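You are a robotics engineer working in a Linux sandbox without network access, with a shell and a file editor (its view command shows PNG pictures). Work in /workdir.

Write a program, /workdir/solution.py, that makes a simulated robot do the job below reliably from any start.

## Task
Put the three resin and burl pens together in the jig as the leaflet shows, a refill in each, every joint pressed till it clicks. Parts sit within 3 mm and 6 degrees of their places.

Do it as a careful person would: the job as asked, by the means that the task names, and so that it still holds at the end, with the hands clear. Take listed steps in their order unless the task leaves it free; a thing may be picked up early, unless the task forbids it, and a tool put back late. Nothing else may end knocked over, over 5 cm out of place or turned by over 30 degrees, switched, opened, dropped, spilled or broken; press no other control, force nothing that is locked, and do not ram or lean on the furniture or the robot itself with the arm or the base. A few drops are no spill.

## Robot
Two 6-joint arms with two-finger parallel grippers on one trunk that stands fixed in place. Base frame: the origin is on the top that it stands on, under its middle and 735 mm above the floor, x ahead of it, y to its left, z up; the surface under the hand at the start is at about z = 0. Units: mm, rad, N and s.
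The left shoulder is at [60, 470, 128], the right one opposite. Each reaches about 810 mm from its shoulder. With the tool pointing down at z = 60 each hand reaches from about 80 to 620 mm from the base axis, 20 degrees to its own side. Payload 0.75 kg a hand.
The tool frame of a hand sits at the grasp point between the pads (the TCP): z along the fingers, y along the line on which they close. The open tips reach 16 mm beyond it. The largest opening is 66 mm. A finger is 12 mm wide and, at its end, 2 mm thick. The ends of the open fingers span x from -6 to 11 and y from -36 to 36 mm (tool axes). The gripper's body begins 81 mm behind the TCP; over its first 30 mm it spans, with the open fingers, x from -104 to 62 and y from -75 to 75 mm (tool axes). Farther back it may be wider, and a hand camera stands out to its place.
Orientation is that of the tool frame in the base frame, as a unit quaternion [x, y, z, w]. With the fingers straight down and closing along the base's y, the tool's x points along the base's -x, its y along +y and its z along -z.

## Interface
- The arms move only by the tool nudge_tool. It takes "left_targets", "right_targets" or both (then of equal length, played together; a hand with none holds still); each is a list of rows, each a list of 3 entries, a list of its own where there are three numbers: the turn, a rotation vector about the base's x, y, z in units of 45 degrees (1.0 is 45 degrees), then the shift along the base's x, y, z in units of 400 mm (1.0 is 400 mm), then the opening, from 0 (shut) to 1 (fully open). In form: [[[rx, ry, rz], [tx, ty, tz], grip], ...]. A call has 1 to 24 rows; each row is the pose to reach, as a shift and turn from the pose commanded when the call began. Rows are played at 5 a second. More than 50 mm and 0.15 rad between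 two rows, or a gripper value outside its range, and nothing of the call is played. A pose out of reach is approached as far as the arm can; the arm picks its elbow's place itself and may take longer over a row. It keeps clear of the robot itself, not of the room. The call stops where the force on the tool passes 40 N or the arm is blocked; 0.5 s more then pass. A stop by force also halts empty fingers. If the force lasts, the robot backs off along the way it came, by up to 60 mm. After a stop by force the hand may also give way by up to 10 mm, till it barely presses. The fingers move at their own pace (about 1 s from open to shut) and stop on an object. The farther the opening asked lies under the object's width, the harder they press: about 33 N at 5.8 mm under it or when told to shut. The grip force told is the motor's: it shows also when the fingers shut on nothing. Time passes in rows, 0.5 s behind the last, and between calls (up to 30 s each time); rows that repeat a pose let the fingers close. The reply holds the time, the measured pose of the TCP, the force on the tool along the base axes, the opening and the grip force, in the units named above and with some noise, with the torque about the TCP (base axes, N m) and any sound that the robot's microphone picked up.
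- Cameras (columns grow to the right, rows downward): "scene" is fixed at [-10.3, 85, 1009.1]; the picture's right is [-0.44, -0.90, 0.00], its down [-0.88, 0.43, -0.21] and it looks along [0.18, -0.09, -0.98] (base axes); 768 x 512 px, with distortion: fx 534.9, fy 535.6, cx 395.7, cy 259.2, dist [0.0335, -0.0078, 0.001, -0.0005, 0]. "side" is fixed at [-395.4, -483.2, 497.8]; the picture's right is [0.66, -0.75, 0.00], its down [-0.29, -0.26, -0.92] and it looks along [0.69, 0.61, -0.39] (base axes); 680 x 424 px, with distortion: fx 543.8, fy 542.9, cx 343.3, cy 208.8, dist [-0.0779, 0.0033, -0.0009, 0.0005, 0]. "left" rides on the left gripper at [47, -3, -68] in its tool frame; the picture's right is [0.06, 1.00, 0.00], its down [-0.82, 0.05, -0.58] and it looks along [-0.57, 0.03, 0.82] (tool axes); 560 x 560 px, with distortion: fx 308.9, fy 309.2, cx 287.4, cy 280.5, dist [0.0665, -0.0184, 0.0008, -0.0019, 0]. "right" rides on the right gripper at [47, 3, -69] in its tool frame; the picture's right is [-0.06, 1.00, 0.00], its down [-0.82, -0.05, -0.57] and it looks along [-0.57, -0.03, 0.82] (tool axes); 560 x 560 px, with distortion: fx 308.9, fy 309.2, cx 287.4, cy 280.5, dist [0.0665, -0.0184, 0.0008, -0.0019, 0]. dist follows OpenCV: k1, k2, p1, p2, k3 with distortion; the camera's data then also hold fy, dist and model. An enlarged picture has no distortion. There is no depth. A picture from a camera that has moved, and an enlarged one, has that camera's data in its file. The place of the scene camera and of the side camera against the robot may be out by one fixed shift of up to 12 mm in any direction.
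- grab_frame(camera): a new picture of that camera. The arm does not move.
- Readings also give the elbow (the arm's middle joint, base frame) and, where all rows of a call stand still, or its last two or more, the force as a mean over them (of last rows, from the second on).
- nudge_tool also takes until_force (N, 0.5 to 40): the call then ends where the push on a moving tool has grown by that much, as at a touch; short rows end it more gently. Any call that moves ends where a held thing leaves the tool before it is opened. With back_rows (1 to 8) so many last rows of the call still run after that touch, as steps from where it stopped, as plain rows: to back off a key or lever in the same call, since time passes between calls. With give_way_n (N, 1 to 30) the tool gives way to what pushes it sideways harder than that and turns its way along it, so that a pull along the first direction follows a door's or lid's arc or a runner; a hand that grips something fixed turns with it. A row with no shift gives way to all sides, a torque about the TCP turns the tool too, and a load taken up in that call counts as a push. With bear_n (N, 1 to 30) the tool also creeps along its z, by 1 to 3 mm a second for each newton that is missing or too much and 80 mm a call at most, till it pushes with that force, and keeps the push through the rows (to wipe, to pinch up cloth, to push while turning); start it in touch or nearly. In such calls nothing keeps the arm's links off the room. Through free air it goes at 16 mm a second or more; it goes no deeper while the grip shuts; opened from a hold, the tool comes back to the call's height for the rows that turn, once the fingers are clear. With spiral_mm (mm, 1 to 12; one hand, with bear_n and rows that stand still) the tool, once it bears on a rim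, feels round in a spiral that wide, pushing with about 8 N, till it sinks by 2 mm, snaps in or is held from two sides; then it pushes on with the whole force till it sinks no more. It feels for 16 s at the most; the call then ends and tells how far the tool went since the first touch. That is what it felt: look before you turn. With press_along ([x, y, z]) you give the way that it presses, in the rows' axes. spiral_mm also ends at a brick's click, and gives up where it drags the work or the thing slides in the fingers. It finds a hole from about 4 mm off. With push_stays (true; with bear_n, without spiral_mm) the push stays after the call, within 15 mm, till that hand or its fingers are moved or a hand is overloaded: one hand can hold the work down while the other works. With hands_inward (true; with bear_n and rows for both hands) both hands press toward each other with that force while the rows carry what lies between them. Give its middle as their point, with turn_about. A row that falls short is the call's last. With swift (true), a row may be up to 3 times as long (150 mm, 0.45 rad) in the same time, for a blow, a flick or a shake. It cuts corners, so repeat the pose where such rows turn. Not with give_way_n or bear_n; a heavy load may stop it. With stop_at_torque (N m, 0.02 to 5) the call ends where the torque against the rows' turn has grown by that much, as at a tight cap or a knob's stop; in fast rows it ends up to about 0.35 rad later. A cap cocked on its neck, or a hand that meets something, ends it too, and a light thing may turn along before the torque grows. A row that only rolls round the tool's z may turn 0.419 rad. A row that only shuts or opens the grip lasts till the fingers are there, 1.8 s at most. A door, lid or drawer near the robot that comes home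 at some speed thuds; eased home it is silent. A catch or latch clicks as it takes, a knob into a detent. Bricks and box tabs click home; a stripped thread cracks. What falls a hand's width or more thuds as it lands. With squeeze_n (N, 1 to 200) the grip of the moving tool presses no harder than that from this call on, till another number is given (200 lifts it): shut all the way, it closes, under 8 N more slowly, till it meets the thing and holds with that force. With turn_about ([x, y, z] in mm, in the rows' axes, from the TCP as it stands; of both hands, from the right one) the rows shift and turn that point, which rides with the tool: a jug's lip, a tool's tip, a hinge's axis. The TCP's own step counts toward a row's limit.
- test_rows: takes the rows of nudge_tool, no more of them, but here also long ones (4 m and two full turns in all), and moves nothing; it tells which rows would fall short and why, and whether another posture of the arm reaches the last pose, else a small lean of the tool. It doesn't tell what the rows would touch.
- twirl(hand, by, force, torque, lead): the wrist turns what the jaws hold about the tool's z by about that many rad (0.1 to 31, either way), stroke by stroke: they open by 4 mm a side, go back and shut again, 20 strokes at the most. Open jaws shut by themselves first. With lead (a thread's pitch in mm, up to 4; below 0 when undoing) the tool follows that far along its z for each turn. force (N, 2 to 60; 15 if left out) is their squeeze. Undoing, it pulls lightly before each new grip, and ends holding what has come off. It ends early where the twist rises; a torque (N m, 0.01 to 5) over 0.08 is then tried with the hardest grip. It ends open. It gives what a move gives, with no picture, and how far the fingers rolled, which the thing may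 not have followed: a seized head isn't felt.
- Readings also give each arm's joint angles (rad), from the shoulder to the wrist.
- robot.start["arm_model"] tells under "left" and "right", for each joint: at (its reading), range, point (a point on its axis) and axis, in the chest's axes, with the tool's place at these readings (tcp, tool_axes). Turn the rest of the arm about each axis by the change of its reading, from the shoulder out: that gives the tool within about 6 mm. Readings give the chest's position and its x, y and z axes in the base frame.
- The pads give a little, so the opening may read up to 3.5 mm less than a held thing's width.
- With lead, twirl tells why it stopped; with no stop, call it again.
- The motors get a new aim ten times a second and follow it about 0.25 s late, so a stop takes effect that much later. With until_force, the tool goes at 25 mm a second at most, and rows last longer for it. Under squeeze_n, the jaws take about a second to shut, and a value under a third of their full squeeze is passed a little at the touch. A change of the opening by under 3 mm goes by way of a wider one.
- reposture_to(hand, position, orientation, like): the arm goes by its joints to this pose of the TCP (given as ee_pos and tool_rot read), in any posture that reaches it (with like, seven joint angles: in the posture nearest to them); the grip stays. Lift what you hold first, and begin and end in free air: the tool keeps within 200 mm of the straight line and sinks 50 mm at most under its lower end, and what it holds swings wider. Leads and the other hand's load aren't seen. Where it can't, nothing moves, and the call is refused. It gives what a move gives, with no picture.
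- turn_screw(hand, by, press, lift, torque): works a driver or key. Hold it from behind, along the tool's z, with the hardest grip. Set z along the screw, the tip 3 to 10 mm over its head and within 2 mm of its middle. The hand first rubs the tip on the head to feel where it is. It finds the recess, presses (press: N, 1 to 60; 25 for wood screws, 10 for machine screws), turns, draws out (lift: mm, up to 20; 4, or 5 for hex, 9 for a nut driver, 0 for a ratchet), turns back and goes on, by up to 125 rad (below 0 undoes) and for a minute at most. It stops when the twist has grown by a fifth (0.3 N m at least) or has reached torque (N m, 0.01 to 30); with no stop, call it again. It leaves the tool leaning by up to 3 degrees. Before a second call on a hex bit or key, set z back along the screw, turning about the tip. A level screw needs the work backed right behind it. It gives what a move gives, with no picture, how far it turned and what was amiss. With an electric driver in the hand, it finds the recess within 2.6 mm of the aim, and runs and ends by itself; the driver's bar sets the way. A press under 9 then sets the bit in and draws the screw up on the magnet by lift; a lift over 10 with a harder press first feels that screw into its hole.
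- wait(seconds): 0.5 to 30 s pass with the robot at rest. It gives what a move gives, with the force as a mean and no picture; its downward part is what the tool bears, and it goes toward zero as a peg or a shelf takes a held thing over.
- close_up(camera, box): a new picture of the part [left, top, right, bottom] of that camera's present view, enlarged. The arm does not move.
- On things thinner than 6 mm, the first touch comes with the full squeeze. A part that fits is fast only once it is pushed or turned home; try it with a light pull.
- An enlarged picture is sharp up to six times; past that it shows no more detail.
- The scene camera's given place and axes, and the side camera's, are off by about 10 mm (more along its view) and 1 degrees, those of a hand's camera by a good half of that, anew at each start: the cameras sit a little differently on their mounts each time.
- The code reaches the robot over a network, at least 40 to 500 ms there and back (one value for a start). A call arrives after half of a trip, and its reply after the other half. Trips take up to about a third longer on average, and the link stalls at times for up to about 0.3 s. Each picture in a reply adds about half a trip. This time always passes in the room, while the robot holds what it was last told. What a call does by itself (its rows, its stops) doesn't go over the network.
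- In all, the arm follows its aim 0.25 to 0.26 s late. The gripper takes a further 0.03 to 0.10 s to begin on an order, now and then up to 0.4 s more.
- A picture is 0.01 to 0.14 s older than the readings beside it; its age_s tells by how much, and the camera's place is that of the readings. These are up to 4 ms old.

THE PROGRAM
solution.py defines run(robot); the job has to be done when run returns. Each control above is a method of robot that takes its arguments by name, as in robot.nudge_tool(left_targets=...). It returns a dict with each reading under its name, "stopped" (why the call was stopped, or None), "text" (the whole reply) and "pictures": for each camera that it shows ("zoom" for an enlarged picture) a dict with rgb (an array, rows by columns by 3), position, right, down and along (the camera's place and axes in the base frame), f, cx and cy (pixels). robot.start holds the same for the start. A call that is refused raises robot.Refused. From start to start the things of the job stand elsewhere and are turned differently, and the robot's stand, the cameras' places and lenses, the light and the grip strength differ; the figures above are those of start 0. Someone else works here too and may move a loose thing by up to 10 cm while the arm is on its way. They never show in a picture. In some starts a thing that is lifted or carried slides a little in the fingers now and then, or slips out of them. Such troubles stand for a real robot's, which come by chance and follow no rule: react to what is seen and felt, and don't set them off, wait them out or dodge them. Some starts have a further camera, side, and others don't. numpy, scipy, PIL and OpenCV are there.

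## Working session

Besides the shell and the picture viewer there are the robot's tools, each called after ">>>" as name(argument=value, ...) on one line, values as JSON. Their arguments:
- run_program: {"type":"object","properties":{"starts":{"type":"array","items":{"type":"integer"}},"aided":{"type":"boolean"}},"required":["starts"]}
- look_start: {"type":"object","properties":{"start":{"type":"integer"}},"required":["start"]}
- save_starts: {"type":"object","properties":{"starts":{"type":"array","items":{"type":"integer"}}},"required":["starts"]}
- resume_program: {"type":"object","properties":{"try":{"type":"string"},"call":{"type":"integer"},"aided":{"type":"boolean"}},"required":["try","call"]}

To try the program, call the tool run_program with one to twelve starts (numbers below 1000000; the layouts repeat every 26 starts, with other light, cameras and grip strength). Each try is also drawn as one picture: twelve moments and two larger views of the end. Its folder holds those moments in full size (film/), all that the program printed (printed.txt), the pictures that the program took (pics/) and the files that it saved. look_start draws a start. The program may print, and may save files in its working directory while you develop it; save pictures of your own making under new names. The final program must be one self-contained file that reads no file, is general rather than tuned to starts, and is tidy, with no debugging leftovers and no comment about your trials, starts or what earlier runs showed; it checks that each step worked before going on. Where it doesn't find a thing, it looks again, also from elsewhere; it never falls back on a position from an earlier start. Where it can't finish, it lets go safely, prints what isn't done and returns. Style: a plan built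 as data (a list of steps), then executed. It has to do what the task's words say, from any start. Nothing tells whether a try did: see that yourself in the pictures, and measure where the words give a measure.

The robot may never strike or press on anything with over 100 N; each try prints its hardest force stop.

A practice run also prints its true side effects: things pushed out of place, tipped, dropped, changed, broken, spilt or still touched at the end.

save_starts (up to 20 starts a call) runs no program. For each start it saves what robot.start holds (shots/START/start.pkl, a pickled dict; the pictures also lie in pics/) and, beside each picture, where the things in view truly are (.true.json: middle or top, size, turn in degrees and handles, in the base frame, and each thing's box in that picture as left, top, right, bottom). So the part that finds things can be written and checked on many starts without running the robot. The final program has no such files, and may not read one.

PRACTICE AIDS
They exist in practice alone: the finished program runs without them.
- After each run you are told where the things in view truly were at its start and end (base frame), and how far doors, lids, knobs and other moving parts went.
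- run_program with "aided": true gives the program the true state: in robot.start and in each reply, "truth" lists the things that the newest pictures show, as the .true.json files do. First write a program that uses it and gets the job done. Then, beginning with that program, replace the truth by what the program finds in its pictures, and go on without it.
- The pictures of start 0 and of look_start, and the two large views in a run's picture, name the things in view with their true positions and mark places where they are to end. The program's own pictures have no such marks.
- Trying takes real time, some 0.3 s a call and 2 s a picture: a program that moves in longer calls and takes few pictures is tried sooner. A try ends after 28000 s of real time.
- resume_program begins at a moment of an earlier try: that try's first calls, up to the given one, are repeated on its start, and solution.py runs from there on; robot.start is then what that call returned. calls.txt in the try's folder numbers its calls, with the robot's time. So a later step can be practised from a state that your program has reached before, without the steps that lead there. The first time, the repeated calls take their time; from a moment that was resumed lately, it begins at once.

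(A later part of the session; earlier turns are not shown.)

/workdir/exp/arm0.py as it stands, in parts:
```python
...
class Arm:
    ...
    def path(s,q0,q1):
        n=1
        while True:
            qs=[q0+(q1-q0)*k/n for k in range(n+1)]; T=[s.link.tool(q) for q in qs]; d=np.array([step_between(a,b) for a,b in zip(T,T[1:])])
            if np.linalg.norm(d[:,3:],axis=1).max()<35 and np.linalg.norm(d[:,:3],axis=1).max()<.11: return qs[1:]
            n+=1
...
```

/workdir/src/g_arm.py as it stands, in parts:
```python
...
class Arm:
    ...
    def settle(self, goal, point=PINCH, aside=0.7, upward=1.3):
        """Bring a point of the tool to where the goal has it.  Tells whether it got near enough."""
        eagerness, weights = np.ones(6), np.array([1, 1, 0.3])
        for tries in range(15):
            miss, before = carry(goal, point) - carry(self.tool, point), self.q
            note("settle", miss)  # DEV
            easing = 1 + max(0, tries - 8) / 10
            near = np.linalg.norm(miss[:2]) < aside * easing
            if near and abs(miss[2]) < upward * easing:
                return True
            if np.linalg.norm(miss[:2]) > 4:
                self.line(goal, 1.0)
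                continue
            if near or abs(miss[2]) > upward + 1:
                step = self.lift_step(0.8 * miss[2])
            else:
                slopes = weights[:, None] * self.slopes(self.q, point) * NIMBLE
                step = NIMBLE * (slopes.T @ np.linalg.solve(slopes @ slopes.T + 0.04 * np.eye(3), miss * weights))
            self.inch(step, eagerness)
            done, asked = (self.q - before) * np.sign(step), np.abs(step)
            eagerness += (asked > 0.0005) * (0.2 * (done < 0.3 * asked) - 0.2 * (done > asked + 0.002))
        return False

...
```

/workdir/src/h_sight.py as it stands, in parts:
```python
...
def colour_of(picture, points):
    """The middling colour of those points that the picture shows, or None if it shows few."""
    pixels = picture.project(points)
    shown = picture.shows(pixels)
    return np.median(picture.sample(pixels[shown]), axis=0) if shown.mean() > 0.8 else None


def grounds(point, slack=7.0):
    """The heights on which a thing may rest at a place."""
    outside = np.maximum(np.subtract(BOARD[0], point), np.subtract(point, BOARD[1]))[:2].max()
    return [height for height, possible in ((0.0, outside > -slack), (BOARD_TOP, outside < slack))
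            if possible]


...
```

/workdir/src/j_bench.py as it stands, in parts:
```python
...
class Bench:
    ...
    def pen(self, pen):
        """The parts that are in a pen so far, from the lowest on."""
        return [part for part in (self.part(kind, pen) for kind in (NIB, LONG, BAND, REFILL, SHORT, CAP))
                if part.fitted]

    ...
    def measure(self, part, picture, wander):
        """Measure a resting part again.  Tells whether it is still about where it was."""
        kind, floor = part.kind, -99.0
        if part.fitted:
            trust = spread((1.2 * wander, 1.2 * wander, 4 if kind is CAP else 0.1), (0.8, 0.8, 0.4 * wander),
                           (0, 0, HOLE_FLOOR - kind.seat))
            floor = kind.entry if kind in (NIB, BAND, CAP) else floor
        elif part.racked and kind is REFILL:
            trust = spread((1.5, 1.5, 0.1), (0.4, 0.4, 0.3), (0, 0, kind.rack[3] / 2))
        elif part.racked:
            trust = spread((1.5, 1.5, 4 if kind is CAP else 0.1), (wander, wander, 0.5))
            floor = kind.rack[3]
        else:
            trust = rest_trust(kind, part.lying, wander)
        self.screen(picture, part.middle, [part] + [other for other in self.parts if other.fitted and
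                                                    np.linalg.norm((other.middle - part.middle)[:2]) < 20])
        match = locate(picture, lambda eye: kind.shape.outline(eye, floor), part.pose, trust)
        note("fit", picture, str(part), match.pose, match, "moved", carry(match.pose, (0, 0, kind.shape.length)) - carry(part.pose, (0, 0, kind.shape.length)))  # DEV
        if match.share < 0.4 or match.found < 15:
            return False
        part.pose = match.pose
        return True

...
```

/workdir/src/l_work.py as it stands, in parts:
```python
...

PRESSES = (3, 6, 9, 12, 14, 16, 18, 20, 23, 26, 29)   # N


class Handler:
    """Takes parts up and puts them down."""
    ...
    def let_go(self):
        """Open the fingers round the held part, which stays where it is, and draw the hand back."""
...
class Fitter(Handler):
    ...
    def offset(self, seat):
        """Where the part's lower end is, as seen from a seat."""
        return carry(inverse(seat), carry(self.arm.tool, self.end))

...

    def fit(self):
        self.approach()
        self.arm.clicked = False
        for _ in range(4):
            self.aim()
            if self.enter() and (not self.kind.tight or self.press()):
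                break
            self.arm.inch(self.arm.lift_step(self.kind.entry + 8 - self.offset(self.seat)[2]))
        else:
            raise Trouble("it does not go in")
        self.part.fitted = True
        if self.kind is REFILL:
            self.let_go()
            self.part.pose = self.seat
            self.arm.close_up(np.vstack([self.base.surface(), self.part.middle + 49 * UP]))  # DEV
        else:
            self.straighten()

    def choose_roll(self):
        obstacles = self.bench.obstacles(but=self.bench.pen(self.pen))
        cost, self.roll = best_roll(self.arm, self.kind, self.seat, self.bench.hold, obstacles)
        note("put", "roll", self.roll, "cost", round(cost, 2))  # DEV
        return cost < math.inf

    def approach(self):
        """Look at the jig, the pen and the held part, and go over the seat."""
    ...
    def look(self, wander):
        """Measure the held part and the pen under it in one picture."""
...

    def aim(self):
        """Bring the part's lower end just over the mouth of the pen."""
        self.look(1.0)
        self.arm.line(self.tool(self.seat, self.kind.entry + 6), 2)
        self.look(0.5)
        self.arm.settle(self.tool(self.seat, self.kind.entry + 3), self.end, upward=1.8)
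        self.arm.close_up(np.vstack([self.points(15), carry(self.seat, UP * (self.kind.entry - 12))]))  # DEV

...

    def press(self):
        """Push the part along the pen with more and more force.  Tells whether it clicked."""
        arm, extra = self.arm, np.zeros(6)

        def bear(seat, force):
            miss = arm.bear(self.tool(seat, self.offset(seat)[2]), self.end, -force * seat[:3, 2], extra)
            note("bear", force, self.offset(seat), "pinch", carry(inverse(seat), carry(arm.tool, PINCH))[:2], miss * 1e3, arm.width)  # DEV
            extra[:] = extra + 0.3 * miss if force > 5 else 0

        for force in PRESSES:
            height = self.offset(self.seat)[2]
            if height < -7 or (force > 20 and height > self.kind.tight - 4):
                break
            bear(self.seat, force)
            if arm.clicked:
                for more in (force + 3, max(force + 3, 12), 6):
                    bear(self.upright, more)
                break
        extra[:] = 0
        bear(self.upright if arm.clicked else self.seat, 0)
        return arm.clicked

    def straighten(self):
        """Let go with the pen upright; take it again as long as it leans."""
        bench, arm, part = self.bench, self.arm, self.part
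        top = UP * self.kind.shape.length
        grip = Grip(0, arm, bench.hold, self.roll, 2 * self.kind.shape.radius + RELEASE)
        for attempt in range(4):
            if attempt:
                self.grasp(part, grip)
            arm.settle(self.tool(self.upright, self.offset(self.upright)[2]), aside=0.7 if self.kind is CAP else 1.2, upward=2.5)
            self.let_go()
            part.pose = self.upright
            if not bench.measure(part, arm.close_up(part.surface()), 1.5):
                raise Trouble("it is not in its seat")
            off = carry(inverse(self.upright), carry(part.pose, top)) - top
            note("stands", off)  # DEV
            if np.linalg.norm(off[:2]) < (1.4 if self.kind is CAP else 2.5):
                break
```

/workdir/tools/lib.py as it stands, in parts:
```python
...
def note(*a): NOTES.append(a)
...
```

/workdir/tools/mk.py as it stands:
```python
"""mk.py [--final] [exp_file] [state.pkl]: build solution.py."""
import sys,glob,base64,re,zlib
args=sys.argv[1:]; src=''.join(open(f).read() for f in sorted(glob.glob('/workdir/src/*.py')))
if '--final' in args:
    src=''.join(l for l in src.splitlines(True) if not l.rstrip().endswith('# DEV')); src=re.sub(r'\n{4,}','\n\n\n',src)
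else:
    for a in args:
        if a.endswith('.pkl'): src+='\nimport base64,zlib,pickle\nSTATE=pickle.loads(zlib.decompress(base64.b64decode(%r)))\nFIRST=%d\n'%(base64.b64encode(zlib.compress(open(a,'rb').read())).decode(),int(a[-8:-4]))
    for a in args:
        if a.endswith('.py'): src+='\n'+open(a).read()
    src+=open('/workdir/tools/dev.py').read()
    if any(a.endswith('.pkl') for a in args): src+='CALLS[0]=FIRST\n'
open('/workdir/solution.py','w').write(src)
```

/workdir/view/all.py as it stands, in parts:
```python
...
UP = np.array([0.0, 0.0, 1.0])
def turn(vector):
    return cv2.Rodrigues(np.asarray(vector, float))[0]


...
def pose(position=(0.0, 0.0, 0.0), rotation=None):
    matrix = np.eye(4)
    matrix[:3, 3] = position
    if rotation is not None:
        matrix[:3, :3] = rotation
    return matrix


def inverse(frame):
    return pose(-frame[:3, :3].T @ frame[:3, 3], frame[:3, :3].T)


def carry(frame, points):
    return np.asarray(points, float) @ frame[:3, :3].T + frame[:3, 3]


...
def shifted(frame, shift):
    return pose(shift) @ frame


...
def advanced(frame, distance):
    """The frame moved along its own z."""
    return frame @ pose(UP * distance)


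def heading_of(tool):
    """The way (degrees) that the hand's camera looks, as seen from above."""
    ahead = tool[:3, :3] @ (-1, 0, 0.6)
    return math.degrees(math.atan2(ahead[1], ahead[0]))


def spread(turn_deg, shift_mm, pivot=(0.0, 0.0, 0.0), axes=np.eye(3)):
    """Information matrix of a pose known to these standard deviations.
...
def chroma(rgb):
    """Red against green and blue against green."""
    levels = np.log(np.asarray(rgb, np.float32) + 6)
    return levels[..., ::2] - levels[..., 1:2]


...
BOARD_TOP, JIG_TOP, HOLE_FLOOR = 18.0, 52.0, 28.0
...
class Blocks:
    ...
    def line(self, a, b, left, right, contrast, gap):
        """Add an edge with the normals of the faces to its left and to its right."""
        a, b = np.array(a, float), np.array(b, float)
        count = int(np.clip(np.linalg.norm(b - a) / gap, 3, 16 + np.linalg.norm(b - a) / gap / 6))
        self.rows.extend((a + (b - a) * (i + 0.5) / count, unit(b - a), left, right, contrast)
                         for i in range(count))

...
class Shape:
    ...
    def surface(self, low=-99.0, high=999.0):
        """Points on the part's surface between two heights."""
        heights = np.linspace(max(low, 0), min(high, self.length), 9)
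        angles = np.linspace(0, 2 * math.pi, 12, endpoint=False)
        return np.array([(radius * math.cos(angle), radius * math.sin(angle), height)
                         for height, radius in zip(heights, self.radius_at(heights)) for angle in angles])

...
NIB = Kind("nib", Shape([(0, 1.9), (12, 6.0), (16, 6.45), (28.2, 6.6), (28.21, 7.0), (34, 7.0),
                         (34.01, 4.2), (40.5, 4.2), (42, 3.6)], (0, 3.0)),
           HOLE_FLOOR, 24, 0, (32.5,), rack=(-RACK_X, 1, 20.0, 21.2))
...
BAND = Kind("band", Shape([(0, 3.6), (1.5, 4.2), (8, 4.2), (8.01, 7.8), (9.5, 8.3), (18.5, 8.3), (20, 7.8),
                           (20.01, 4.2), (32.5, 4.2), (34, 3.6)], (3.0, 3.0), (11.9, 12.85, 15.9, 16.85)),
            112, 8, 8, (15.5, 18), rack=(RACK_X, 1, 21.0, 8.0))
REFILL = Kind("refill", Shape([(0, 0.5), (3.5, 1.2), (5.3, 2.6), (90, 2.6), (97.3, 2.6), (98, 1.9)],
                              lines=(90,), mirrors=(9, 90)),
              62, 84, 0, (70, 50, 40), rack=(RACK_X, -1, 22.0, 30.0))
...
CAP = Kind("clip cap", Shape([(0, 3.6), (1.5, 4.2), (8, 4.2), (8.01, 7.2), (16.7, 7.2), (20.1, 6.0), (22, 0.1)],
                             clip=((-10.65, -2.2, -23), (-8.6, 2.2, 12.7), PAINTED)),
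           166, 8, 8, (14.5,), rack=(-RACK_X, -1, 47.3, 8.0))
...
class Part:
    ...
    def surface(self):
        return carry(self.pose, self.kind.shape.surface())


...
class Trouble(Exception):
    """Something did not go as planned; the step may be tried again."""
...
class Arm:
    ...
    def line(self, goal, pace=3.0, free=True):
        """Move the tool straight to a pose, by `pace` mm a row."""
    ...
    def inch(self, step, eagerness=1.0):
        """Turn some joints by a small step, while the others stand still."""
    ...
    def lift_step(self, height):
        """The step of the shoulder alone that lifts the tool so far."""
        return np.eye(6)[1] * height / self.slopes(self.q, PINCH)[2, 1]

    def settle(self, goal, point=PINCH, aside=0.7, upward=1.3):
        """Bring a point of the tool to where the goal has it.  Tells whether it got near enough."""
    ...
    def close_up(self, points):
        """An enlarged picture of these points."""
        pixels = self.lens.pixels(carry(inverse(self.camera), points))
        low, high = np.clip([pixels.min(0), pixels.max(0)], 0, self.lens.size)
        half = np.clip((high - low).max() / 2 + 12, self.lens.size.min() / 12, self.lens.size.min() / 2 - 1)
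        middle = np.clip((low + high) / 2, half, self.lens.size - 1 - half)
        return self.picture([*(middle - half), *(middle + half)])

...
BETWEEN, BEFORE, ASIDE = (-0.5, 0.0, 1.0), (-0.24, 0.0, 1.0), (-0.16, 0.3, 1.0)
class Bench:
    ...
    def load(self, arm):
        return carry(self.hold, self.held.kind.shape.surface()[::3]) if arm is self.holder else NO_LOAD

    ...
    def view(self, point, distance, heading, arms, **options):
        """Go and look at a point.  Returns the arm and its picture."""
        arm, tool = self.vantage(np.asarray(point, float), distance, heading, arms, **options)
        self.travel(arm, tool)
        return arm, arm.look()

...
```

```bash
cd /workdir && python3 - <<'E'
import sys; sys.path.insert(0,'tools'); from ed import *
sub('src/l_work.py','''PRESSES = (3, 6, 9, 12, 14, 16, 18, 20, 23, 26, 29)   # N
''','''PRESSES = (3, 6, 9, 12, 14, 16, 18, 20, 23, 26, 29)   # N
# Where a mouth is felt for: along the camera's view, in which it judges worst, and across it.
PROBES = ((-0.4, 0), (-1.5, 0), (0.8, 0), (-0.6, 1), (-0.6, -1), (-2.4, 0), (-0.8, 0), (1.8, 0))
''')
cut('src/l_work.py','    def fit(self):','    def choose_roll(self):','''    def fit(self):
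        self.approach()
        self.arm.clicked = False
        for probe in PROBES:
            self.aim(probe)
            if self.enter() and (not self.kind.tight or self.press()):
                break
            self.arm.inch(self.arm.lift_step(self.kind.entry + 8 - self.offset(self.seat)[2]))
        else:
            raise Trouble("it does not go in")
        self.part.fitted = True
        if self.kind is REFILL:
            self.let_sink()
        else:
            self.straighten()

''')
cut('src/l_work.py','    def aim(self):','    def press(self):','''    def aim(self, probe):
        """Bring the part's lower end just over the mouth of the pen."""
        def tool(height):
            return shifted(self.tool(self.seat, self.kind.entry + height), aside)

        along, across = probe
        aside = turn(UP * math.radians(heading_of(self.arm.tool))) @ (along - 0.4 * (self.kind is REFILL), across, 0)
        self.look(1.0)
        self.arm.line(tool(6), 2)
        self.look(0.5)
        self.arm.settle(tool(3), self.end, 0.6, 1.8)

    def sink(self, depth):
        """Lower the part below the mouth in steps too short to push hard.  Returns how deep it got."""
        def deep():
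            return self.kind.entry - self.offset(self.seat)[2]

        stalls = 0
        while deep() < depth and stalls < (2 if deep() > 1.2 else 1):
            before = max(deep(), 0)
            self.arm.inch(self.arm.lift_step(deep() - min(before + 7, depth + 3)))
            note("dip", self.offset(self.seat) - UP * self.kind.entry)  # DEV
            stalls = stalls + 1 if deep() < before + 1.5 else 0
        return deep()

    def enter(self):
        """Lower the part as far as it goes without force.  Tells whether it went in."""
        arm, kind = self.arm, self.kind
        if kind.entry == kind.tight:
            return self.sink(0.5) > -2.5
        if kind is REFILL:
            return self.sink(20) > 14
        if self.sink(6) < 5:
            return False
        goal = self.tool(self.seat, kind.tight + 3) if kind.tight else self.tool(self.upright, 2)
        arm.line(goal, 2, free=False)
        arm.settle(goal, self.end, 1.0, 1.8)
        arm.inch(arm.lift_step(kind.tight - 1 - self.offset(self.seat)[2]))
        note("lowered", self.offset(self.seat))  # DEV
        return True

''')
sub('src/l_work.py','''    def straighten(self):''','''    def let_sink(self):
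        """Let the refill slide down the pen, and see that it gets to the bottom."""
        bench, arm, part = self.bench, self.arm, self.part
        self.let_go()
        picture = arm.close_up(np.vstack([self.base.surface(), carry(self.seat, UP * 110)]))
        bench.measure(self.base, picture, 1.5)
        for height in range(0, 70, 5):
            part.pose = advanced(self.seat, height)
            if is_blue(picture, part.pose) and bench.measure(part, picture, 1.5):
                break
        else:
            raise Trouble("it is not in its pen")
        note("refill at", carry(inverse(self.seat), part.pose[:3, 3]))  # DEV
        if carry(inverse(self.seat), part.pose[:3, 3])[2] > 3:
            raise Trouble("it has not sunk")

    def straighten(self):''')
sub('src/j_bench.py','''            trust = spread((1.2 * wander, 1.2 * wander, 4 if kind is CAP else 0.1), (0.8, 0.8, 0.4 * wander),
                           (0, 0, HOLE_FLOOR - kind.seat))
            floor = kind.entry if kind in (NIB, BAND, CAP) else floor
        elif part.racked and kind is REFILL:
            trust = spread((1.5, 1.5, 0.1), (0.4, 0.4, 0.3), (0, 0, kind.rack[3] / 2))
''','''            trust = spread((1.2 * wander, 1.2 * wander, 4 if kind is CAP else 0.1), (0.8, 0.8, 0.4 * wander),
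                           (0, 0, HOLE_FLOOR - kind.seat))
            if kind is REFILL:
                trust = spread((0.2, 0.2, 0.1), (0.4, 0.4, 3))
            floor = floor if kind.resin else kind.entry
        elif part.racked and kind is REFILL:
            trust = spread((1.5, 1.5, 0.1), (0.4, 0.4, 0.3), (0, 0, kind.rack[3] / 2))
            floor = kind.rack[3]
''','''        if match.share < 0.4 or match.found < 15:
            return False
        part.pose = match.pose''','''        if match.share < 0.4 or match.found < 15 or (kind is REFILL and not is_blue(picture, match.pose)):
            return False
        part.pose = match.pose''')
sub('src/h_sight.py','''def grounds(''','''def is_blue(picture, frame):
    """Whether the end of a refill at this pose shows its blue."""
    colour = colour_of(picture, carry(frame, REFILL.shape.surface(91.5, 96.5) * (0.6, 0.6, 1)))
    return colour is not None and chroma(colour)[0] < 0.05 and chroma(colour) @ (-1, 1) > 0.25


def grounds(''')
E
python3 tools/mk.py runs/028_start0/state_0326.pkl
```

```text
(no output)
```

>>> resume_program(try="028_start0", call=326)

```text
start 0: the program ran to its end; ended at 767 s after 98 calls; force stops 0; side effects: none; picture: runs/031_start0/film.png
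truly, at the start (base frame, mm): gold nib middle [217.0, 185.0, 41.0], turned -90.0 degrees; ink refill middle [363.0, -136.0, 71.0], turned -90.0 degrees; silver nib middle [217.0, 237.0, 41.0], turned -90.0 degrees; ink refill middle [364.0, -188.0, 71.0], turned -90.0 degrees; black nib middle [217.0, 289.0, 41.0], turned -90.0 degrees; ink refill middle [364.0, -239.0, 71.0], turned -90.0 degrees; long teal barrel middle [118.0, 171.0, 29.0], turned -33.0 degrees; gold band middle [363.0, 289.0, 38.0], turned -90.0 degrees; short teal barrel middle [410.0, -177.0, 39.0], turned 100.0 degrees; gold clip cap middle [215.0, -187.0, 46.0], turned -90.0 degrees; long red barrel middle [422.0, 290.0, 47.0], turned 25.0 degrees; silver band middle [363.0, 185.0, 38.0], turned -90.0 degrees; short red barrel middle [279.0, -313.0, 21.0], turned 137.0 degrees; silver clip cap middle [215.0, -239.0, 46.0], turned -90.0 degrees; long purple barrel middle [167.0, 58.0, 29.0], turned -35.0 degrees; black band middle [363.0, 237.0, 38.0], turned -90.0 degrees
truly, at the end (base frame, mm): gold nib middle [271.0, 87.0, 49.0], turned -96.0 degrees; ink refill middle [271.0, 87.0, 111.0], turned -29.0 degrees; silver nib middle [271.0, 25.0, 49.0], turned -99.0 degrees; ink refill middle [271.0, 25.0, 111.0], turned -87.0 degrees; black nib middle [271.0, -37.0, 49.0], turned -118.0 degrees; ink refill middle [271.0, -37.0, 111.0], turned -70.0 degrees; long teal barrel middle [271.0, 87.0, 91.0], turned -26.0 degrees; gold band middle [271.0, 87.0, 129.0], turned -127.0 degrees; short teal barrel middle [410.0, -177.0, 39.0], turned 100.0 degrees; gold clip cap middle [215.0, -187.0, 46.0], turned -90.0 degrees; long red barrel middle [271.0, 25.0, 91.0], turned -13.0 degrees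; silver band middle [271.0, 25.0, 129.0], turned -115.0 degrees; short red barrel middle [279.0, -313.0, 21.0], turned 137.0 degrees; silver clip cap middle [215.0, -239.0, 46.0], turned -90.0 degrees; long purple barrel middle [271.0, -37.0, 91.0], turned -52.0 degrees; black band middle [271.0, -37.0, 129.0], turned -115.0 degrees
TROUBLE purple refill it has not sunk
```

```bash
cd /workdir && grep -v "settle\|  look" runs/031_start0/out.txt | cut -c1-170
```

```text
== checkpoint 326 teal refill cpu 0
   take teal refill right (70, 36, 0) roll 15 cost 1.73
   fit 332 teal refill 67/85 [  73.2 -159.6   22. ] axis [-0.9 -1.7] moved [-1.3 -2.6 -0.1]
   fit 334 teal refill 46/74 [  72.9 -159.8   22.3] axis [ 0.5 -1.4] moved [2.  0.3 0.4]
   width 3.9 hold error [-0.8  0.3  0.6]
== checkpoint 339 teal refill held cpu 2
   put roll 70 cost 0.0
   fit 342 held teal refill 78/105 [ 28.8 -18.2 201.3] axis [ 4.1 10.4] change [-0.2 -0.9 -0. ] [ 0.  -0.2  0.1]
   fit 342 jig 55/64 [-0.1  0.1  0. ] axis [0. 0.] 0.0
   fit 343 gold band 150/172 [-19.3  62.3 111.5] axis [-0.   0.1] moved [ 0.1 -0.2 -0.1]
   put roll 70 cost 0.0
   fit 345 held teal refill 25/34 [-19.7  64.  153.7] axis [0.4 0.9] change [-0.   0.3 -0. ] [-0.4 -0.   0.4]
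   fit 345 gold band 105/132 [-19.4  62.2 111.5] axis [-0.  0.] moved [-0.1 -0.1  0. ]
   fit 347 held teal refill 25/34 [-20.2  63.  145.8] axis [0.4 0.6] change [0.1 0.1 0. ] [-0.2  0.1  0. ]
   fit 347 gold band 128/160 [-19.3  62.4 111.5] axis [-0.  -0.1] moved [ 0.1  0.1 -0. ]
   dip [-1.1 -2.7 -4.9]
   dip [-1.3 -3.6 -6.9]
   dip [-0.2 -3.1 -8.6]
   dip [-0.2 -1.7 -9.5]
   dip [ -0.3  -2.1 -12.9]
   dip [ -1.3  -3.  -16.8]
   dip [ -0.2  -3.  -18. ]
   dip [ -1.6  -3.3 -21. ]
   fit 362 gold band 112/171 [-19.4  62.2 111.6] axis [-0.2 -0.2] moved [-0.2 -0.4  0.1]
   fit 362 teal refill 56/85 [-19.5  62.2  62.6] axis [-0.3 -0.3] moved [-0.4 -0.4  1. ]
   refill at [-0.2 -0.2  1. ]
== checkpoint 362 red refill cpu 2
   take red refill right (50, 12, 0) roll 60 cost 0.94
   fit 366 red refill 70/85 [  72.7 -211.6   22. ] axis [ 1.7 -1.7] moved [ 2.5 -2.6 -0.1]
   tight route -0.23871433336333325
   fit 368 red refill 56/79 [  72.8 -211.6   22.2] axis [ 1.6 -1.6] moved [-0.1  0.3  0.3]
   width 3.9 hold error [ 0.1  0.8 -1.1]
== checkpoint 372 red refill held cpu 3
   put roll 70 cost 0.05
   fit 375 held red refill 79/106 [-80.7   3.2 225.1] axis [ 0.1 -0. ] change [-0.2  0.1  0. ] [-1.2 -0.1  0.1]
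   fit 375 jig 104/111 [ 0.3  0.1 -0.1] axis [-0.  0.] -0.1
   fit 376 silver band 155/177 [-19.    0.3 111.8] axis [-0.2 -0.1] moved [-0.2 -0.2  0. ]
   put roll 70 cost 0.01
   fit 378 held red refill 17/32 [-19.4   0.6 166.6] axis [0.2 0.3] change [-0.   0.3  0. ] [-0.2 -0.   0.3]
   fit 378 silver band 151/182 [-18.8   0.5 111.6] axis [-0.2 -0.3] moved [ 0.2  0.1 -0.2]
   fit 380 held red refill 25/32 [-18.8  -0.5 150.4] axis [-0.1 -0.1] change [ 0.   0.1 -0. ] [-0.1  0.   0.1]
   fit 380 silver band 142/170 [-18.7   0.7 111.6] axis [-0.1 -0.3] moved [ 0.1  0.2 -0. ]
   dip [ 0.3 -0.8 -4.9]
   dip [ 0.7 -0.1 -9.3]
   dip [  0.1   0.4 -14.5]
   dip [ -0.7  -0.9 -19.6]
   dip [ -0.8  -1.2 -19.6]
   dip [ -0.7  -1.  -19.6]
   fit 395 silver band 136/181 [-18.8   0.5 111.5] axis [-0.2 -0.2] moved [-0.1 -0.2 -0.1]
   fit 395 red refill 46/85 [-18.9   0.5  62.6] axis [-0.3 -0.3] moved [-0.5 -0.4  1.1]
   refill at [-0.3 -0.3  1.1]
== checkpoint 395 purple refill cpu 4
   take purple refill right (70, 0, 0) roll 45 cost 0.08
   fit 399 purple refill 68/85 [  72.7 -263.9   22. ] axis [ 1.6 -0.5] moved [ 2.4 -0.8 -0.1]
   fit 401 purple refill 39/85 [  72.8 -263.8   22.1] axis [ 1.5 -0.5] moved [-0.1  0.1  0.1]
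   width 3.9 hold error [-0.3 -0.6 -0.6]
== checkpoint 405 purple refill held cpu 5
   put roll 60 cost 0.03
   fit 408 held purple refill 60/80 [  40.9 -101.5  211.1] axis [ -6.3 -10.7] change [-0.2 -0.3 -0. ] [ 0.3 -0.   0.8]
   fit 408 jig 203/226 [ 0.   0.2 -0. ] axis [ 0. -0.] 0.0
   fit 409 black band 158/179 [-19.1 -61.7 111.6] axis [ 0.1 -0.1] moved [0.  0.8 0. ]
   put roll 60 cost 0.08
   fit 411 held purple refill 26/26 [-20.7 -61.4 171.7] axis [ 0.2 -0.5] change [ 0.   0.1 -0. ] [-0.1  0.1  0.3]
   fit 411 black band 134/196 [-19.3 -61.6 111.7] axis [ 0.1 -0.2] moved [-0.2  0.   0.1]
   fit 413 held purple refill 26/26 [-21.7 -64.  149.9] axis [0.6 0.3] change [0.  0.1 0. ] [-0.1  0.   0.1]
   fit 413 black band 115/154 [-19.1 -61.8 111.7] axis [ 0.2 -0.3] moved [ 0.2 -0.2  0. ]
   dip [-0.4 -0.5 -4.4]
   dip [ -0.6  -1.1 -10.2]
   dip [ -0.8  -1.1 -16.7]
   dip [ -0.4  -0.5 -22.8]
   fit 424 black band 115/197 [-19.  -61.8 111.7] axis [ 0.3 -0. ] moved [ 0.3  0.2 -0. ]
   fit 424 purple refill 54/85 [-19.3 -61.9  65.2] axis [ 0.3 -0.1] moved [-0.1 -0.3  3.5]
   refill at [-0.1 -0.2  3.5]
TROUBLE purple refill it has not sunk
== checkpoint 424 trouble cpu 5
```

```bash
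cd /workdir && sed -n 1,45p runs/031_start0/out.txt | cut -c1-170; cat tools/mv.py; python3 tools/mv.py 031 338 361
```

```text
== checkpoint 326 teal refill cpu 0
   take teal refill right (70, 36, 0) roll 15 cost 1.73
   look 332 right 197/206 [-0. -0.  0.] [-0.3  0.1 -0.2]
   fit 332 teal refill 67/85 [  73.2 -159.6   22. ] axis [-0.9 -1.7] moved [-1.3 -2.6 -0.1]
   fit 334 teal refill 46/74 [  72.9 -159.8   22.3] axis [ 0.5 -1.4] moved [2.  0.3 0.4]
   settle 336 [-0.7 -0.6  0.3]
   settle 337 [-0.6 -0.2  0.5]
   width 3.9 hold error [-0.8  0.3  0.6]
== checkpoint 339 teal refill held cpu 2
   put roll 70 cost 0.0
   look 341 right 288/322 [0. 0. 0.] [ 0.2 -0.1  0.4]
   fit 342 held teal refill 78/105 [ 28.8 -18.2 201.3] axis [ 4.1 10.4] change [-0.2 -0.9 -0. ] [ 0.  -0.2  0.1]
   fit 342 jig 55/64 [-0.1  0.1  0. ] axis [0. 0.] 0.0
   fit 343 gold band 150/172 [-19.3  62.3 111.5] axis [-0.   0.1] moved [ 0.1 -0.2 -0.1]
   put roll 70 cost 0.0
   fit 345 held teal refill 25/34 [-19.7  64.  153.7] axis [0.4 0.9] change [-0.   0.3 -0. ] [-0.4 -0.   0.4]
   fit 345 gold band 105/132 [-19.4  62.2 111.5] axis [-0.  0.] moved [-0.1 -0.1  0. ]
   fit 347 held teal refill 25/34 [-20.2  63.  145.8] axis [0.4 0.6] change [0.1 0.1 0. ] [-0.2  0.1  0. ]
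   fit 347 gold band 128/160 [-19.3  62.4 111.5] axis [-0.  -0.1] moved [ 0.1  0.1 -0. ]
   settle 347 [ 0.6 -1.3  2.7]
   settle 348 [-0.6 -1.1  1.4]
   settle 349 [1.1 0.6 3.2]
   settle 350 [0.3 2.3 3. ]
   settle 351 [0.4 0.2 1.1]
   dip [-1.1 -2.7 -4.9]
   dip [-1.3 -3.6 -6.9]
   dip [-0.2 -3.1 -8.6]
   dip [-0.2 -1.7 -9.5]
   dip [ -0.3  -2.1 -12.9]
   dip [ -1.3  -3.  -16.8]
   dip [ -0.2  -3.  -18. ]
   dip [ -1.6  -3.3 -21. ]
   fit 362 gold band 112/171 [-19.4  62.2 111.6] axis [-0.2 -0.2] moved [-0.2 -0.4  0.1]
   fit 362 teal refill 56/85 [-19.5  62.2  62.6] axis [-0.3 -0.3] moved [-0.4 -0.4  1. ]
   refill at [-0.2 -0.2  1. ]
== checkpoint 362 red refill cpu 2
   take red refill right (50, 12, 0) roll 60 cost 0.94
   look 366 right 122/141 [-0. -0. -0.] [-0.2 -0.2  0. ]
   fit 366 red refill 70/85 [  72.7 -211.6   22. ] axis [ 1.7 -1.7] moved [ 2.5 -2.6 -0.1]
   tight route -0.23871433336333325
   fit 368 red refill 56/79 [  72.8 -211.6   22.2] axis [ 1.6 -1.6] moved [-0.1  0.3  0.3]
   settle 370 [-0.6  0.4 -1. ]
   width 3.9 hold error [ 0.1  0.8 -1.1]
== checkpoint 372 red refill held cpu 3
   put roll 70 cost 0.05
import pickle,sys
sys.path.insert(0,'/workdir/tools')
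from lib import *
np.set_printoptions(precision=1)
L=pickle.load(open(glob.glob('/workdir/runs/'+sys.argv[1]+'*/log.pkl')[0],'rb')); a,b=int(sys.argv[2]),int(sys.argv[3])
for e in L:
    if e['kind']=='move' and a<=e['call']<=b:
        t=e['text']; f=[l for l in t.split('\n') if l.startswith(e['hand']+'_ft_force')]
        ex=[x for x in t.split('\n') if not x.startswith(('time','left_','right_','chest','left joints','right joints'))]
        print(e['call'],e['hand'][0],carry(e['tool'],PINCH),(e['cmd']-e['q'])*1e3,np.array2string(e['q'],precision=2),e['width'],f[0].split(':')[1],*ex)
338 r [  74.5 -161.4   92. ] [  0.7 -12.6  -8.9   1.1   2.   -2.7] [ 1.02  0.11  2.   -0.71  0.63  1.26] 3.9  [1.0, 2.3, 1.0]
339 r [  74.  -163.2  131.1] [ -1.  -18.9 -12.   -4.8  -2.8  -1.8] [ 1.02  0.05  1.93 -0.6   0.74  1.13] 3.9  [-0.3, 0.2, -1.6]
340 r [ 34.6  -4.8 269.3] [  2.2 -18.6  -8.7  -1.9   0.    0.2] [ 1.06  0.47  0.77  0.06  1.46 -0.15] 3.9  [3.8, 8.0, 4.0]
344 r [-18.1  66.1 222.3] [  0.4 -32.8  -4.3  -1.4  -4.8   2.3] [ 1.22  0.44  1.04 -0.    1.03 -0.  ] 3.9  [3.9, 11.9, 3.9]
346 r [-18.5  64.4 214.6] [  0.4 -32.3  -4.4  -0.9  -5.9   0.8] [ 1.22  0.43  1.1  -0.    0.98 -0.  ] 3.9  [2.7, 8.9, 1.1]
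348 r [-18.1  65.1 216.1] [  0.2 -24.9  -3.9   0.5  -3.3   0.8] [ 1.22  0.43  1.09 -0.    0.99 -0.  ] 3.9  [2.8, 7.7, 3.4]
349 r [-19.4  63.7 214.3] [ -0.2 -21.7 -10.8  -2.3  -1.5   0.3] [ 1.22  0.43  1.1  -0.    0.99  0.  ] 3.9  [0.9, 1.9, 0.5]
350 r [-18.8  62.5 214.5] [  0.1 -27.6  -8.1   2.6  -9.2   0.6] [ 1.22  0.43  1.09 -0.01  1.    0.  ] 3.9  [-0.6, -3.9, -3.9]
351 r [-18.9  64.  216.4] [ -0.2 -26.1  -7.   -0.2  -2.3   0.2] [ 1.22  0.43  1.09 -0.    0.99  0.  ] 3.9  [2.1, 7.5, 2.0]
352 r [-19.   63.3 209.6] [ -0.2 -16.4 -10.8   0.7  -6.6   0.2] [ 1.22  0.44  1.1  -0.    0.99  0.  ] 3.9  [-2.1, -6.2, -2.9]
353 r [-19.   62.9 207.5] [  0.1 -17.   -5.8   0.5 -15.3   0.7] [ 1.22  0.44  1.09 -0.    1.    0.  ] 3.9  [-3.8, -10.0, -3.6]
354 r [-18.2  63.4 205.9] [ -0.3 -13.   -9.8   4.8  -8.    0.2] [ 1.22  0.44  1.09 -0.01  0.99  0.  ] 3.9  [-2.1, -6.3, -1.4]
355 r [-18.   64.5 205. ] [  0.8 -13.7 -10.7   0.1  -2.    1.5] [ 1.22  0.44  1.1  -0.    0.99 -0.  ] 3.9  [-0.6, -0.5, 0.9]
356 r [-18.   64.6 201.5] [  0.9 -17.1 -11.    0.   -3.3   1.5] [ 1.22  0.45  1.1  -0.    0.99 -0.  ] 3.9  [0.9, 2.3, 1.4]
357 r [-18.6  64.3 197.6] [  0.2 -16.8 -12.3  -0.5  -7.2   0.7] [ 1.22  0.45  1.1  -0.    0.99 -0.  ] 3.9  [-2.4, -6.7, -3.0]
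358 r [-17.9  64.5 196.4] [ -0.4 -15.9 -11.4   4.9  -6.2   0. ] [ 1.22  0.46  1.1  -0.01  0.99  0.  ] 3.9  [-0.9, -3.5, -1.7]
359 r [-18.8  64.6 193.3] [ -0.3 -19.8 -11.2  -0.2  -9.8   0.1] [ 1.22  0.46  1.1  -0.    1.    0.  ] 3.9  [-2.6, -7.5, -3.6]
360 r [-17.7  66.  194.6] [  0.4 -20.1  -9.7   0.4  -2.    0.9] [ 1.22  0.46  1.09 -0.    0.99 -0.  ] 17.2  [1.5, 2.3, 0.3]
361 r [-23.4  51.3 214.4] [ -0.4 -27.1  -9.7   0.   -7.4  -0.2] [ 1.22  0.41  1.11 -0.    1.04  0.  ] 17.2  [0.1, 0.9, -1.8]
```

```bash
cd /workdir && cat > /tmp/res.py <<'E'
import pickle,glob,numpy as np
np.set_printoptions(precision=1,suppress=True,linewidth=200)
rows=[[] for _ in range(6)]
for f in sorted(glob.glob('/workdir/runs/02[7-9]*/log.pkl')+glob.glob('/workdir/runs/03*/log.pkl')):
    L=[e for e in pickle.load(open(f,'rb')) if e['kind']=='learn']; last={}
    for e in L:
        r=(e['trailed']-e['predicted'])*1e3
        for j in range(6):
            if e['moved'][j]:
                k=(e['hand'],j)
                if k in last:
                    p,pr=last[k]; rows[j].append((r[j],pr,np.abs(e['q']-p['q']).max(),e['direction'][j]==p['direction'][j],abs(e['q'][j]-e['start'][j]),e['direction'][j],e['call']-p['call']))
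                last[k]=(e,r[j])
for j in range(5):
    R=np.array(rows[j],float); print('joint',j,len(R),'sd',R[:,0].std().round(1),'p95',np.percentile(np.abs(R[:,0]),[95,99]))
    for name,m in (('near same',(R[:,2]<.15)&(R[:,3]==1)),('near opp',(R[:,2]<.15)&(R[:,3]==0)),('far same',(R[:,2]>.15)&(R[:,3]==1)),('far opp',(R[:,2]>.15)&(R[:,3]==0))):
        if m.sum()>5: print('   ',name,m.sum(),'sd',R[m,0].std().round(1),'corr',np.corrcoef(R[m,0],R[m,1])[0,1].round(2),'slope',np.polyfit(R[m,1],R[m,0],1))
E
python3 /tmp/res.py
```

```text
joint 0 272 sd 2.6 p95 [4.6 8.2]
    near same 9 sd 1.3 corr -0.73 slope [-0.5  0.1]
    near opp 24 sd 2.1 corr -0.4 slope [-0.4 -0.1]
    far same 70 sd 2.4 corr -0.25 slope [-0.2 -0.1]
    far opp 169 sd 2.7 corr -0.26 slope [-0.2  0.1]
joint 1 371 sd 4.7 p95 [10.3 12.9]
    near same 88 sd 3.7 corr 0.63 slope [ 0.4 -1.1]
    near opp 40 sd 5.5 corr -0.4 slope [-0.4 -1.7]
    far same 105 sd 4.1 corr -0.19 slope [-0.2  1.5]
    far opp 138 sd 4.8 corr 0.05 slope [ 0.1 -1.2]
joint 2 391 sd 4.2 p95 [ 9.2 12.6]
    near same 52 sd 4.0 corr -0.03 slope [-0.  -0.7]
    near opp 93 sd 4.2 corr -0.0 slope [-0.  -0.1]
    far same 82 sd 5.3 corr -0.27 slope [-0.4 -0.1]
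    far opp 164 sd 3.7 corr -0.02 slope [-0. -0.]
joint 3 265 sd 2.5 p95 [5.  6.4]
    near same 27 sd 2.6 corr 0.19 slope [ 0.2 -0.7]
    near opp 27 sd 2.4 corr -0.26 slope [-0.2  0.2]
    far same 53 sd 2.7 corr 0.04 slope [ 0.1 -0. ]
    far opp 158 sd 2.4 corr -0.22 slope [-0.2  0.1]
joint 4 396 sd 3.7 p95 [ 7.6 10.2]
    near same 81 sd 3.6 corr -0.12 slope [-0.1 -0.2]
    near opp 75 sd 3.6 corr -0.14 slope [-0.1 -0.5]
    far same 77 sd 3.8 corr 0.01 slope [0.  0.3]
    far opp 163 sd 3.8 corr -0.07 slope [-0.1  0. ]
```

```bash
cd /workdir && python3 - <<'E'
import sys; sys.path.insert(0,'tools'); from ed import *
sub('src/l_work.py','''        self.arm.line(tool(6), 2)
        self.look(0.5)
''','''        if self.offset(self.seat)[2] > self.kind.entry + 13:
            self.arm.line(tool(10), 2)
        self.arm.settle(tool(5), self.end, 2.0, 2.5)
        self.look(0.5)
''','''        self.let_go()
        picture = arm.close_up(np.vstack([self.base.surface(), carry(self.seat, UP * 110)]))
''','''        self.let_go()
        bench.view(carry(self.seat, UP * 90), 190, heading_of(arm.tool), [arm], sight=BEFORE, tilt=36)
        picture = arm.close_up(np.vstack([self.base.surface(), part.surface()]))
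''')
sub('src/g_arm.py','''            if np.linalg.norm(miss[:2]) > 4:
                self.line(goal, 1.0)
                continue
''','''            if np.linalg.norm(miss[:2]) > 5:
                self.line(shifted(goal, UP * max(0, -miss[2])), 1.0)
                continue
''')
E
python3 tools/mk.py runs/031_start0/state_0424.pkl
```

```text
(no output)
```

>>> resume_program(try="031_start0", call=424)

```text
start 0: the program ran to its end; ended at 1133 s after 202 calls; force stops 0; side effects: pn cap teal is still touched; picture: runs/032_start0/film.png
truly, at the start (base frame, mm): gold nib middle [217.0, 185.0, 41.0], turned -90.0 degrees; ink refill middle [363.0, -136.0, 71.0], turned -90.0 degrees; silver nib middle [217.0, 237.0, 41.0], turned -90.0 degrees; ink refill middle [364.0, -188.0, 71.0], turned -90.0 degrees; black nib middle [217.0, 289.0, 41.0], turned -90.0 degrees; ink refill middle [364.0, -239.0, 71.0], turned -90.0 degrees; long teal barrel middle [118.0, 171.0, 29.0], turned -33.0 degrees; gold band middle [363.0, 289.0, 38.0], turned -90.0 degrees; short teal barrel middle [410.0, -177.0, 39.0], turned 100.0 degrees; gold clip cap middle [215.0, -187.0, 46.0], turned -90.0 degrees; long red barrel middle [422.0, 290.0, 47.0], turned 25.0 degrees; silver band middle [363.0, 185.0, 38.0], turned -90.0 degrees; short red barrel middle [279.0, -313.0, 21.0], turned 137.0 degrees; silver clip cap middle [215.0, -239.0, 46.0], turned -90.0 degrees; long purple barrel middle [167.0, 58.0, 29.0], turned -35.0 degrees; black band middle [363.0, 237.0, 38.0], turned -90.0 degrees
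truly, at the end (base frame, mm): gold nib middle [271.0, 87.0, 49.0], turned -97.0 degrees; ink refill middle [271.0, 87.0, 111.0], turned -30.0 degrees; silver nib middle [271.0, 25.0, 49.0], turned -101.0 degrees; ink refill middle [271.0, 25.0, 111.0], turned -93.0 degrees; black nib middle [271.0, -37.0, 49.0], turned -118.0 degrees; ink refill middle [271.0, -37.0, 111.0], turned -71.0 degrees; long teal barrel middle [271.0, 87.0, 91.0], turned -27.0 degrees; gold band middle [271.0, 87.0, 129.0], turned -128.0 degrees; short teal barrel middle [271.0, 87.0, 152.0], turned 139.0 degrees; gold clip cap middle [270.0, 18.0, 256.0], turned -88.0 degrees; long red barrel middle [271.0, 25.0, 91.0], turned -15.0 degrees; silver band middle [271.0, 25.0, 129.0], turned -117.0 degrees; short red barrel middle [271.0, 25.0, 152.0], turned -86.0 degrees; silver clip cap middle [215.0, -239.0, 46.0], turned -90.0 degrees; long purple barrel middle [271.0, -37.0, 91.0], turned -53.0 degrees; black band middle [271.0, -37.0, 129.0], turned -115.0 degrees
TROUBLE gold clip cap the jig is not where it was
```

```bash
cd /workdir && grep -v "settle" runs/032_start0/out.txt | cut -c1-150 | grep -v "  look" | sed -n '1,50p;110,200p'
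```

```text
== checkpoint 424 teal short barrel cpu 0
   take teal short barrel right (27, 24, 0) roll 30 cost 1.13
   fit 428 teal short barrel 78/129 [ 120.1 -202.1   17.2] axis [0.1 0.3] moved [-1.2  0.1 -0.4]
   fit 430 teal short barrel 108/129 [ 120.7 -201.8   17.6] axis [0.2 0.1] moved [0.6 0.2 0.4]
   width 13.7 hold error [-0.3  0.3 -0.3]
== checkpoint 435 teal short barrel held cpu 1
   put roll 70 cost 0.03
   fit 438 held teal short barrel 90/96 [ 29.1  18.2 226.3] axis [-0.2 -0.1] change [-0.1 -0.1 -0. ] [-0.5  0.1 -0.2]
   fit 438 jig 36/46 [-0.1 -0.   0.1] axis [-0. -0.] -0.1
   fit 439 gold band 129/173 [-19.   62.1 111.5] axis [ 0.1 -0.3] moved [ 0.5 -0.  -0.1]
   put roll 70 cost 0.08
   fit 441 held teal short barrel 93/95 [-20.6  63.9 179.4] axis [ 0.  -0.6] change [-0.2  0.   0. ] [-0.  -0.2 -0. ]
   fit 441 gold band 101/174 [-19.1  62.1 111.5] axis [ 0.2 -0.3] moved [-0.1  0.   0. ]
   fit 443 held teal short barrel 88/94 [-18.8  62.6 165.1] axis [ 0.3 -0.2] change [0.  0.1 0. ] [ 0. -0. -0.]
   fit 443 gold band 106/174 [-19.   62.1 111.5] axis [ 0.2 -0.4] moved [ 0.1 -0.1 -0. ]
   dip [-0.4 -2.4 -1.2]
   dip [-0.4 -0.3 -5. ]
   dip [-0.2 -1.8 -6.9]
   lowered [-0.4 -1.3 14.4]
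   bear 3 [ 0.  -0.2 13.3] pinch [0.3 0.6] [-0.2 -0.2 -2.8  0.7  2.  -0.4] 13.7
   bear 6 [-0.5 -1.6 13.1] pinch [-0.1 -0.8] [ 0.9  1.5 -1.9 -1.8 -5.7  0.7] 13.7
   bear 9 [-1.1 -2.6 12.9] pinch [-0.6 -1.7] [ 1.3  4.6 -6.3 -4.  -6.4  1.1] 13.7
   bear 12 [-0.4 -2.5 12.9] pinch [-0.1 -1.6] [ 0.7  3.3 -3.4  0.3 -7.9  0.5] 13.7
   bear 14 [ 0.4 -2.7 12.8] pinch [ 0.6 -1.7] [ 0.1  3.6 -4.6  5.6 -6.1 -0.2] 13.7
   bear 16 [-0.1 -2.5 12.8] pinch [ 0.2 -1.6] [ 0.   3.8 -4.5  3.7 -6.3 -0.3] 13.7
   bear 18 [-1.2 -3.6 12.7] pinch [-0.8 -2.6] [  0.1   4.1  -3.6   0.6 -13.5  -0.3] 13.7
   bear 20 [ 0.1 -1.5 12.6] pinch [ 0.3 -0.6] [-0.1  3.2 -5.1  2.7 -1.1 -0.4] 13.7
   bear 0 [-0.5 -0.6 13.3] pinch [-0.1  0.1] [ 0.2  2.3 -0.9 -1.4 -2.4 -0.2] 13.7
   fit 461 held teal short barrel 90/95 [-19.9  60.9 166.5] axis [-0.4 -2.5] change [ 0.1 -0.1 -0. ] [0.  0.1 0. ]
   fit 461 gold band 104/172 [-19.5  62.3 111.5] axis [ 0.  -0.3] moved [-0.6  0.3 -0. ]
   fit 462 held teal short barrel 90/94 [-19.9  60.9 166.5] axis [-0.4 -2.5] change [-0. -0. -0.] [ 0. -0. -0.]
   fit 462 gold band 100/172 [-19.5  62.3 111.5] axis [ 0.1 -0.3] moved [ 0. -0. -0.]
   dip [-0.3 -1.8 -2.1]
   dip [ 0.1 -2.2 -5.4]
   dip [-0.4 -1.  -6.5]
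   lowered [-0.7 -1.8 13.8]
   bear 3 [-0.6 -3.2  9.7] pinch [-0.2 -2.1] [ 0.7  0.2 -9.8  0.5 -5.4 -1.7] 13.7
   bear 6 [-1.  -3.8  4.7] pinch [-0.5 -2.6] [  0.5  -0.1 -11.9   0.6  -6.   -2.1] 13.7
   bear 9 [-0.7 -2.6  2.9] pinch [-0.3 -1.5] [  0.2  -1.1  -0.4   0.9 -11.5  -2.6] 13.7
   ! call 480 ['heard: snap'] None
   bear 12 [-0.7 -2.8 -0.6] pinch [-0.2 -1.7] [ 0.3 -0.1 -8.   0.8 -4.9 -2.5] 13.7
   bear 15 [-0.8 -3.3 -1.6] pinch [-0.4 -2.2] [  0.7   2.9  -3.2  -0.2 -11.9  -2.2] 13.7
   bear 15 [-0.7 -3.3 -1.6] pinch [-0.3 -2.2] [  0.9   2.7  -1.2  -0.3 -13.7  -2. ] 13.7
   bear 6 [ 0.8 -0.2 -1.2] pinch [1.1 0.5] [ 1.3  2.3 -3.6  0.6  4.  -1.6] 13.7
   bear 0 [ 0.8 -0.7 -1. ] pinch [1. 0.] [ 0.6  2.6 -3.9  2.9  2.1 -2.3] 13.7
   fit 487 teal short barrel 101/129 [-18.9  62.4 131.2] axis [ 0.2 -0.4] moved [ 0.2  0.1 -0.8]
   stands [ 0.2  0.1 -0.8]
== checkpoint 487 red short barrel cpu 2
   take red short barrel right (27, 12, 0) roll -75 cost 0.81
   fit 492 red short barrel 70/129 [ -10.7 -338.    -0.5] axis [-0.3 -0.1] moved [-0.2 -0.4 -0.3]
   dip [-0.  -0.8 -6.8]
   lowered [-0.3 -1.3 12.2]
   bear 3 [ 0.2 -0.4  5.7] pinch [ 0.3 -0.3] [  0.7 -11.4  -3.3  -0.2   1.5   1.1] 13.7
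   bear 6 [0.3 0.2 3.4] pinch [0.3 0.1] [ 0.5 -6.3  2.3 -0.2 -1.1  0.8] 13.7
   ! call 602 ['heard: snap'] None
   bear 9 [-0.4 -1.2 -0.1] pinch [-0.3 -1.2] [ 0.4 -5.  -3.6 -0.2 -1.6  0.8] 13.7
   bear 12 [ 0.7 -1.  -1.1] pinch [ 0.7 -1.2] [ 3.6  0.  -2.3 -2.9 -0.1  4. ] 13.7
   bear 12 [ 0.9 -1.  -1.1] pinch [ 0.9 -1.2] [ 3.  -0.1  0.2 -0.8 -2.4  3.4] 13.7
   bear 6 [ 1.  -0.8 -1. ] pinch [ 1. -1.] [ 3.   0.6 -0.6 -0.8 -0.3  3.4] 13.7
   bear 0 [ 0.9 -0.9 -0.8] pinch [ 0.9 -1.1] [ 2.9  1.1 -1.1 -0.8 -0.4  3.3] 13.7
   fit 611 purple short barrel 126/128 [-18.6 -61.8 131.6] axis [ 0.4 -0.6] moved [ 0.8 -0.3 -0.4]
   stands [ 0.8 -0.3 -0.4]
== checkpoint 611 gold clip cap cpu 6
   take gold clip cap right (14.5, 36, 26) roll 0 cost 3.62
   fit 615 gold clip cap 87/122 [ -73.  -212.    47.2] axis [-0.1  0.4] moved [-0.1  0.2 -0.1]
   fit 617 gold clip cap 70/91 [ -72.4 -211.3   47.7] axis [-0.1 -0.1] moved [0.6 0.5 0.5]
   width 13.3 hold error [-0.2 -0.3  0.9]
== checkpoint 623 gold clip cap held cpu 6
   put roll 0 cost 0.38
   fit 626 held gold clip cap 48/64 [-17.7  -6.5 256.5] axis [10.5  4.9] change [-0.2  0.   0.4] [-0.4 -0.2 -0.4]
   fit 626 jig 22/30 [ 0.1 -0.  -0. ] axis [0. 0.] -0.0
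TROUBLE gold clip cap the jig is not where it was
== checkpoint 626 trouble cpu 7
```

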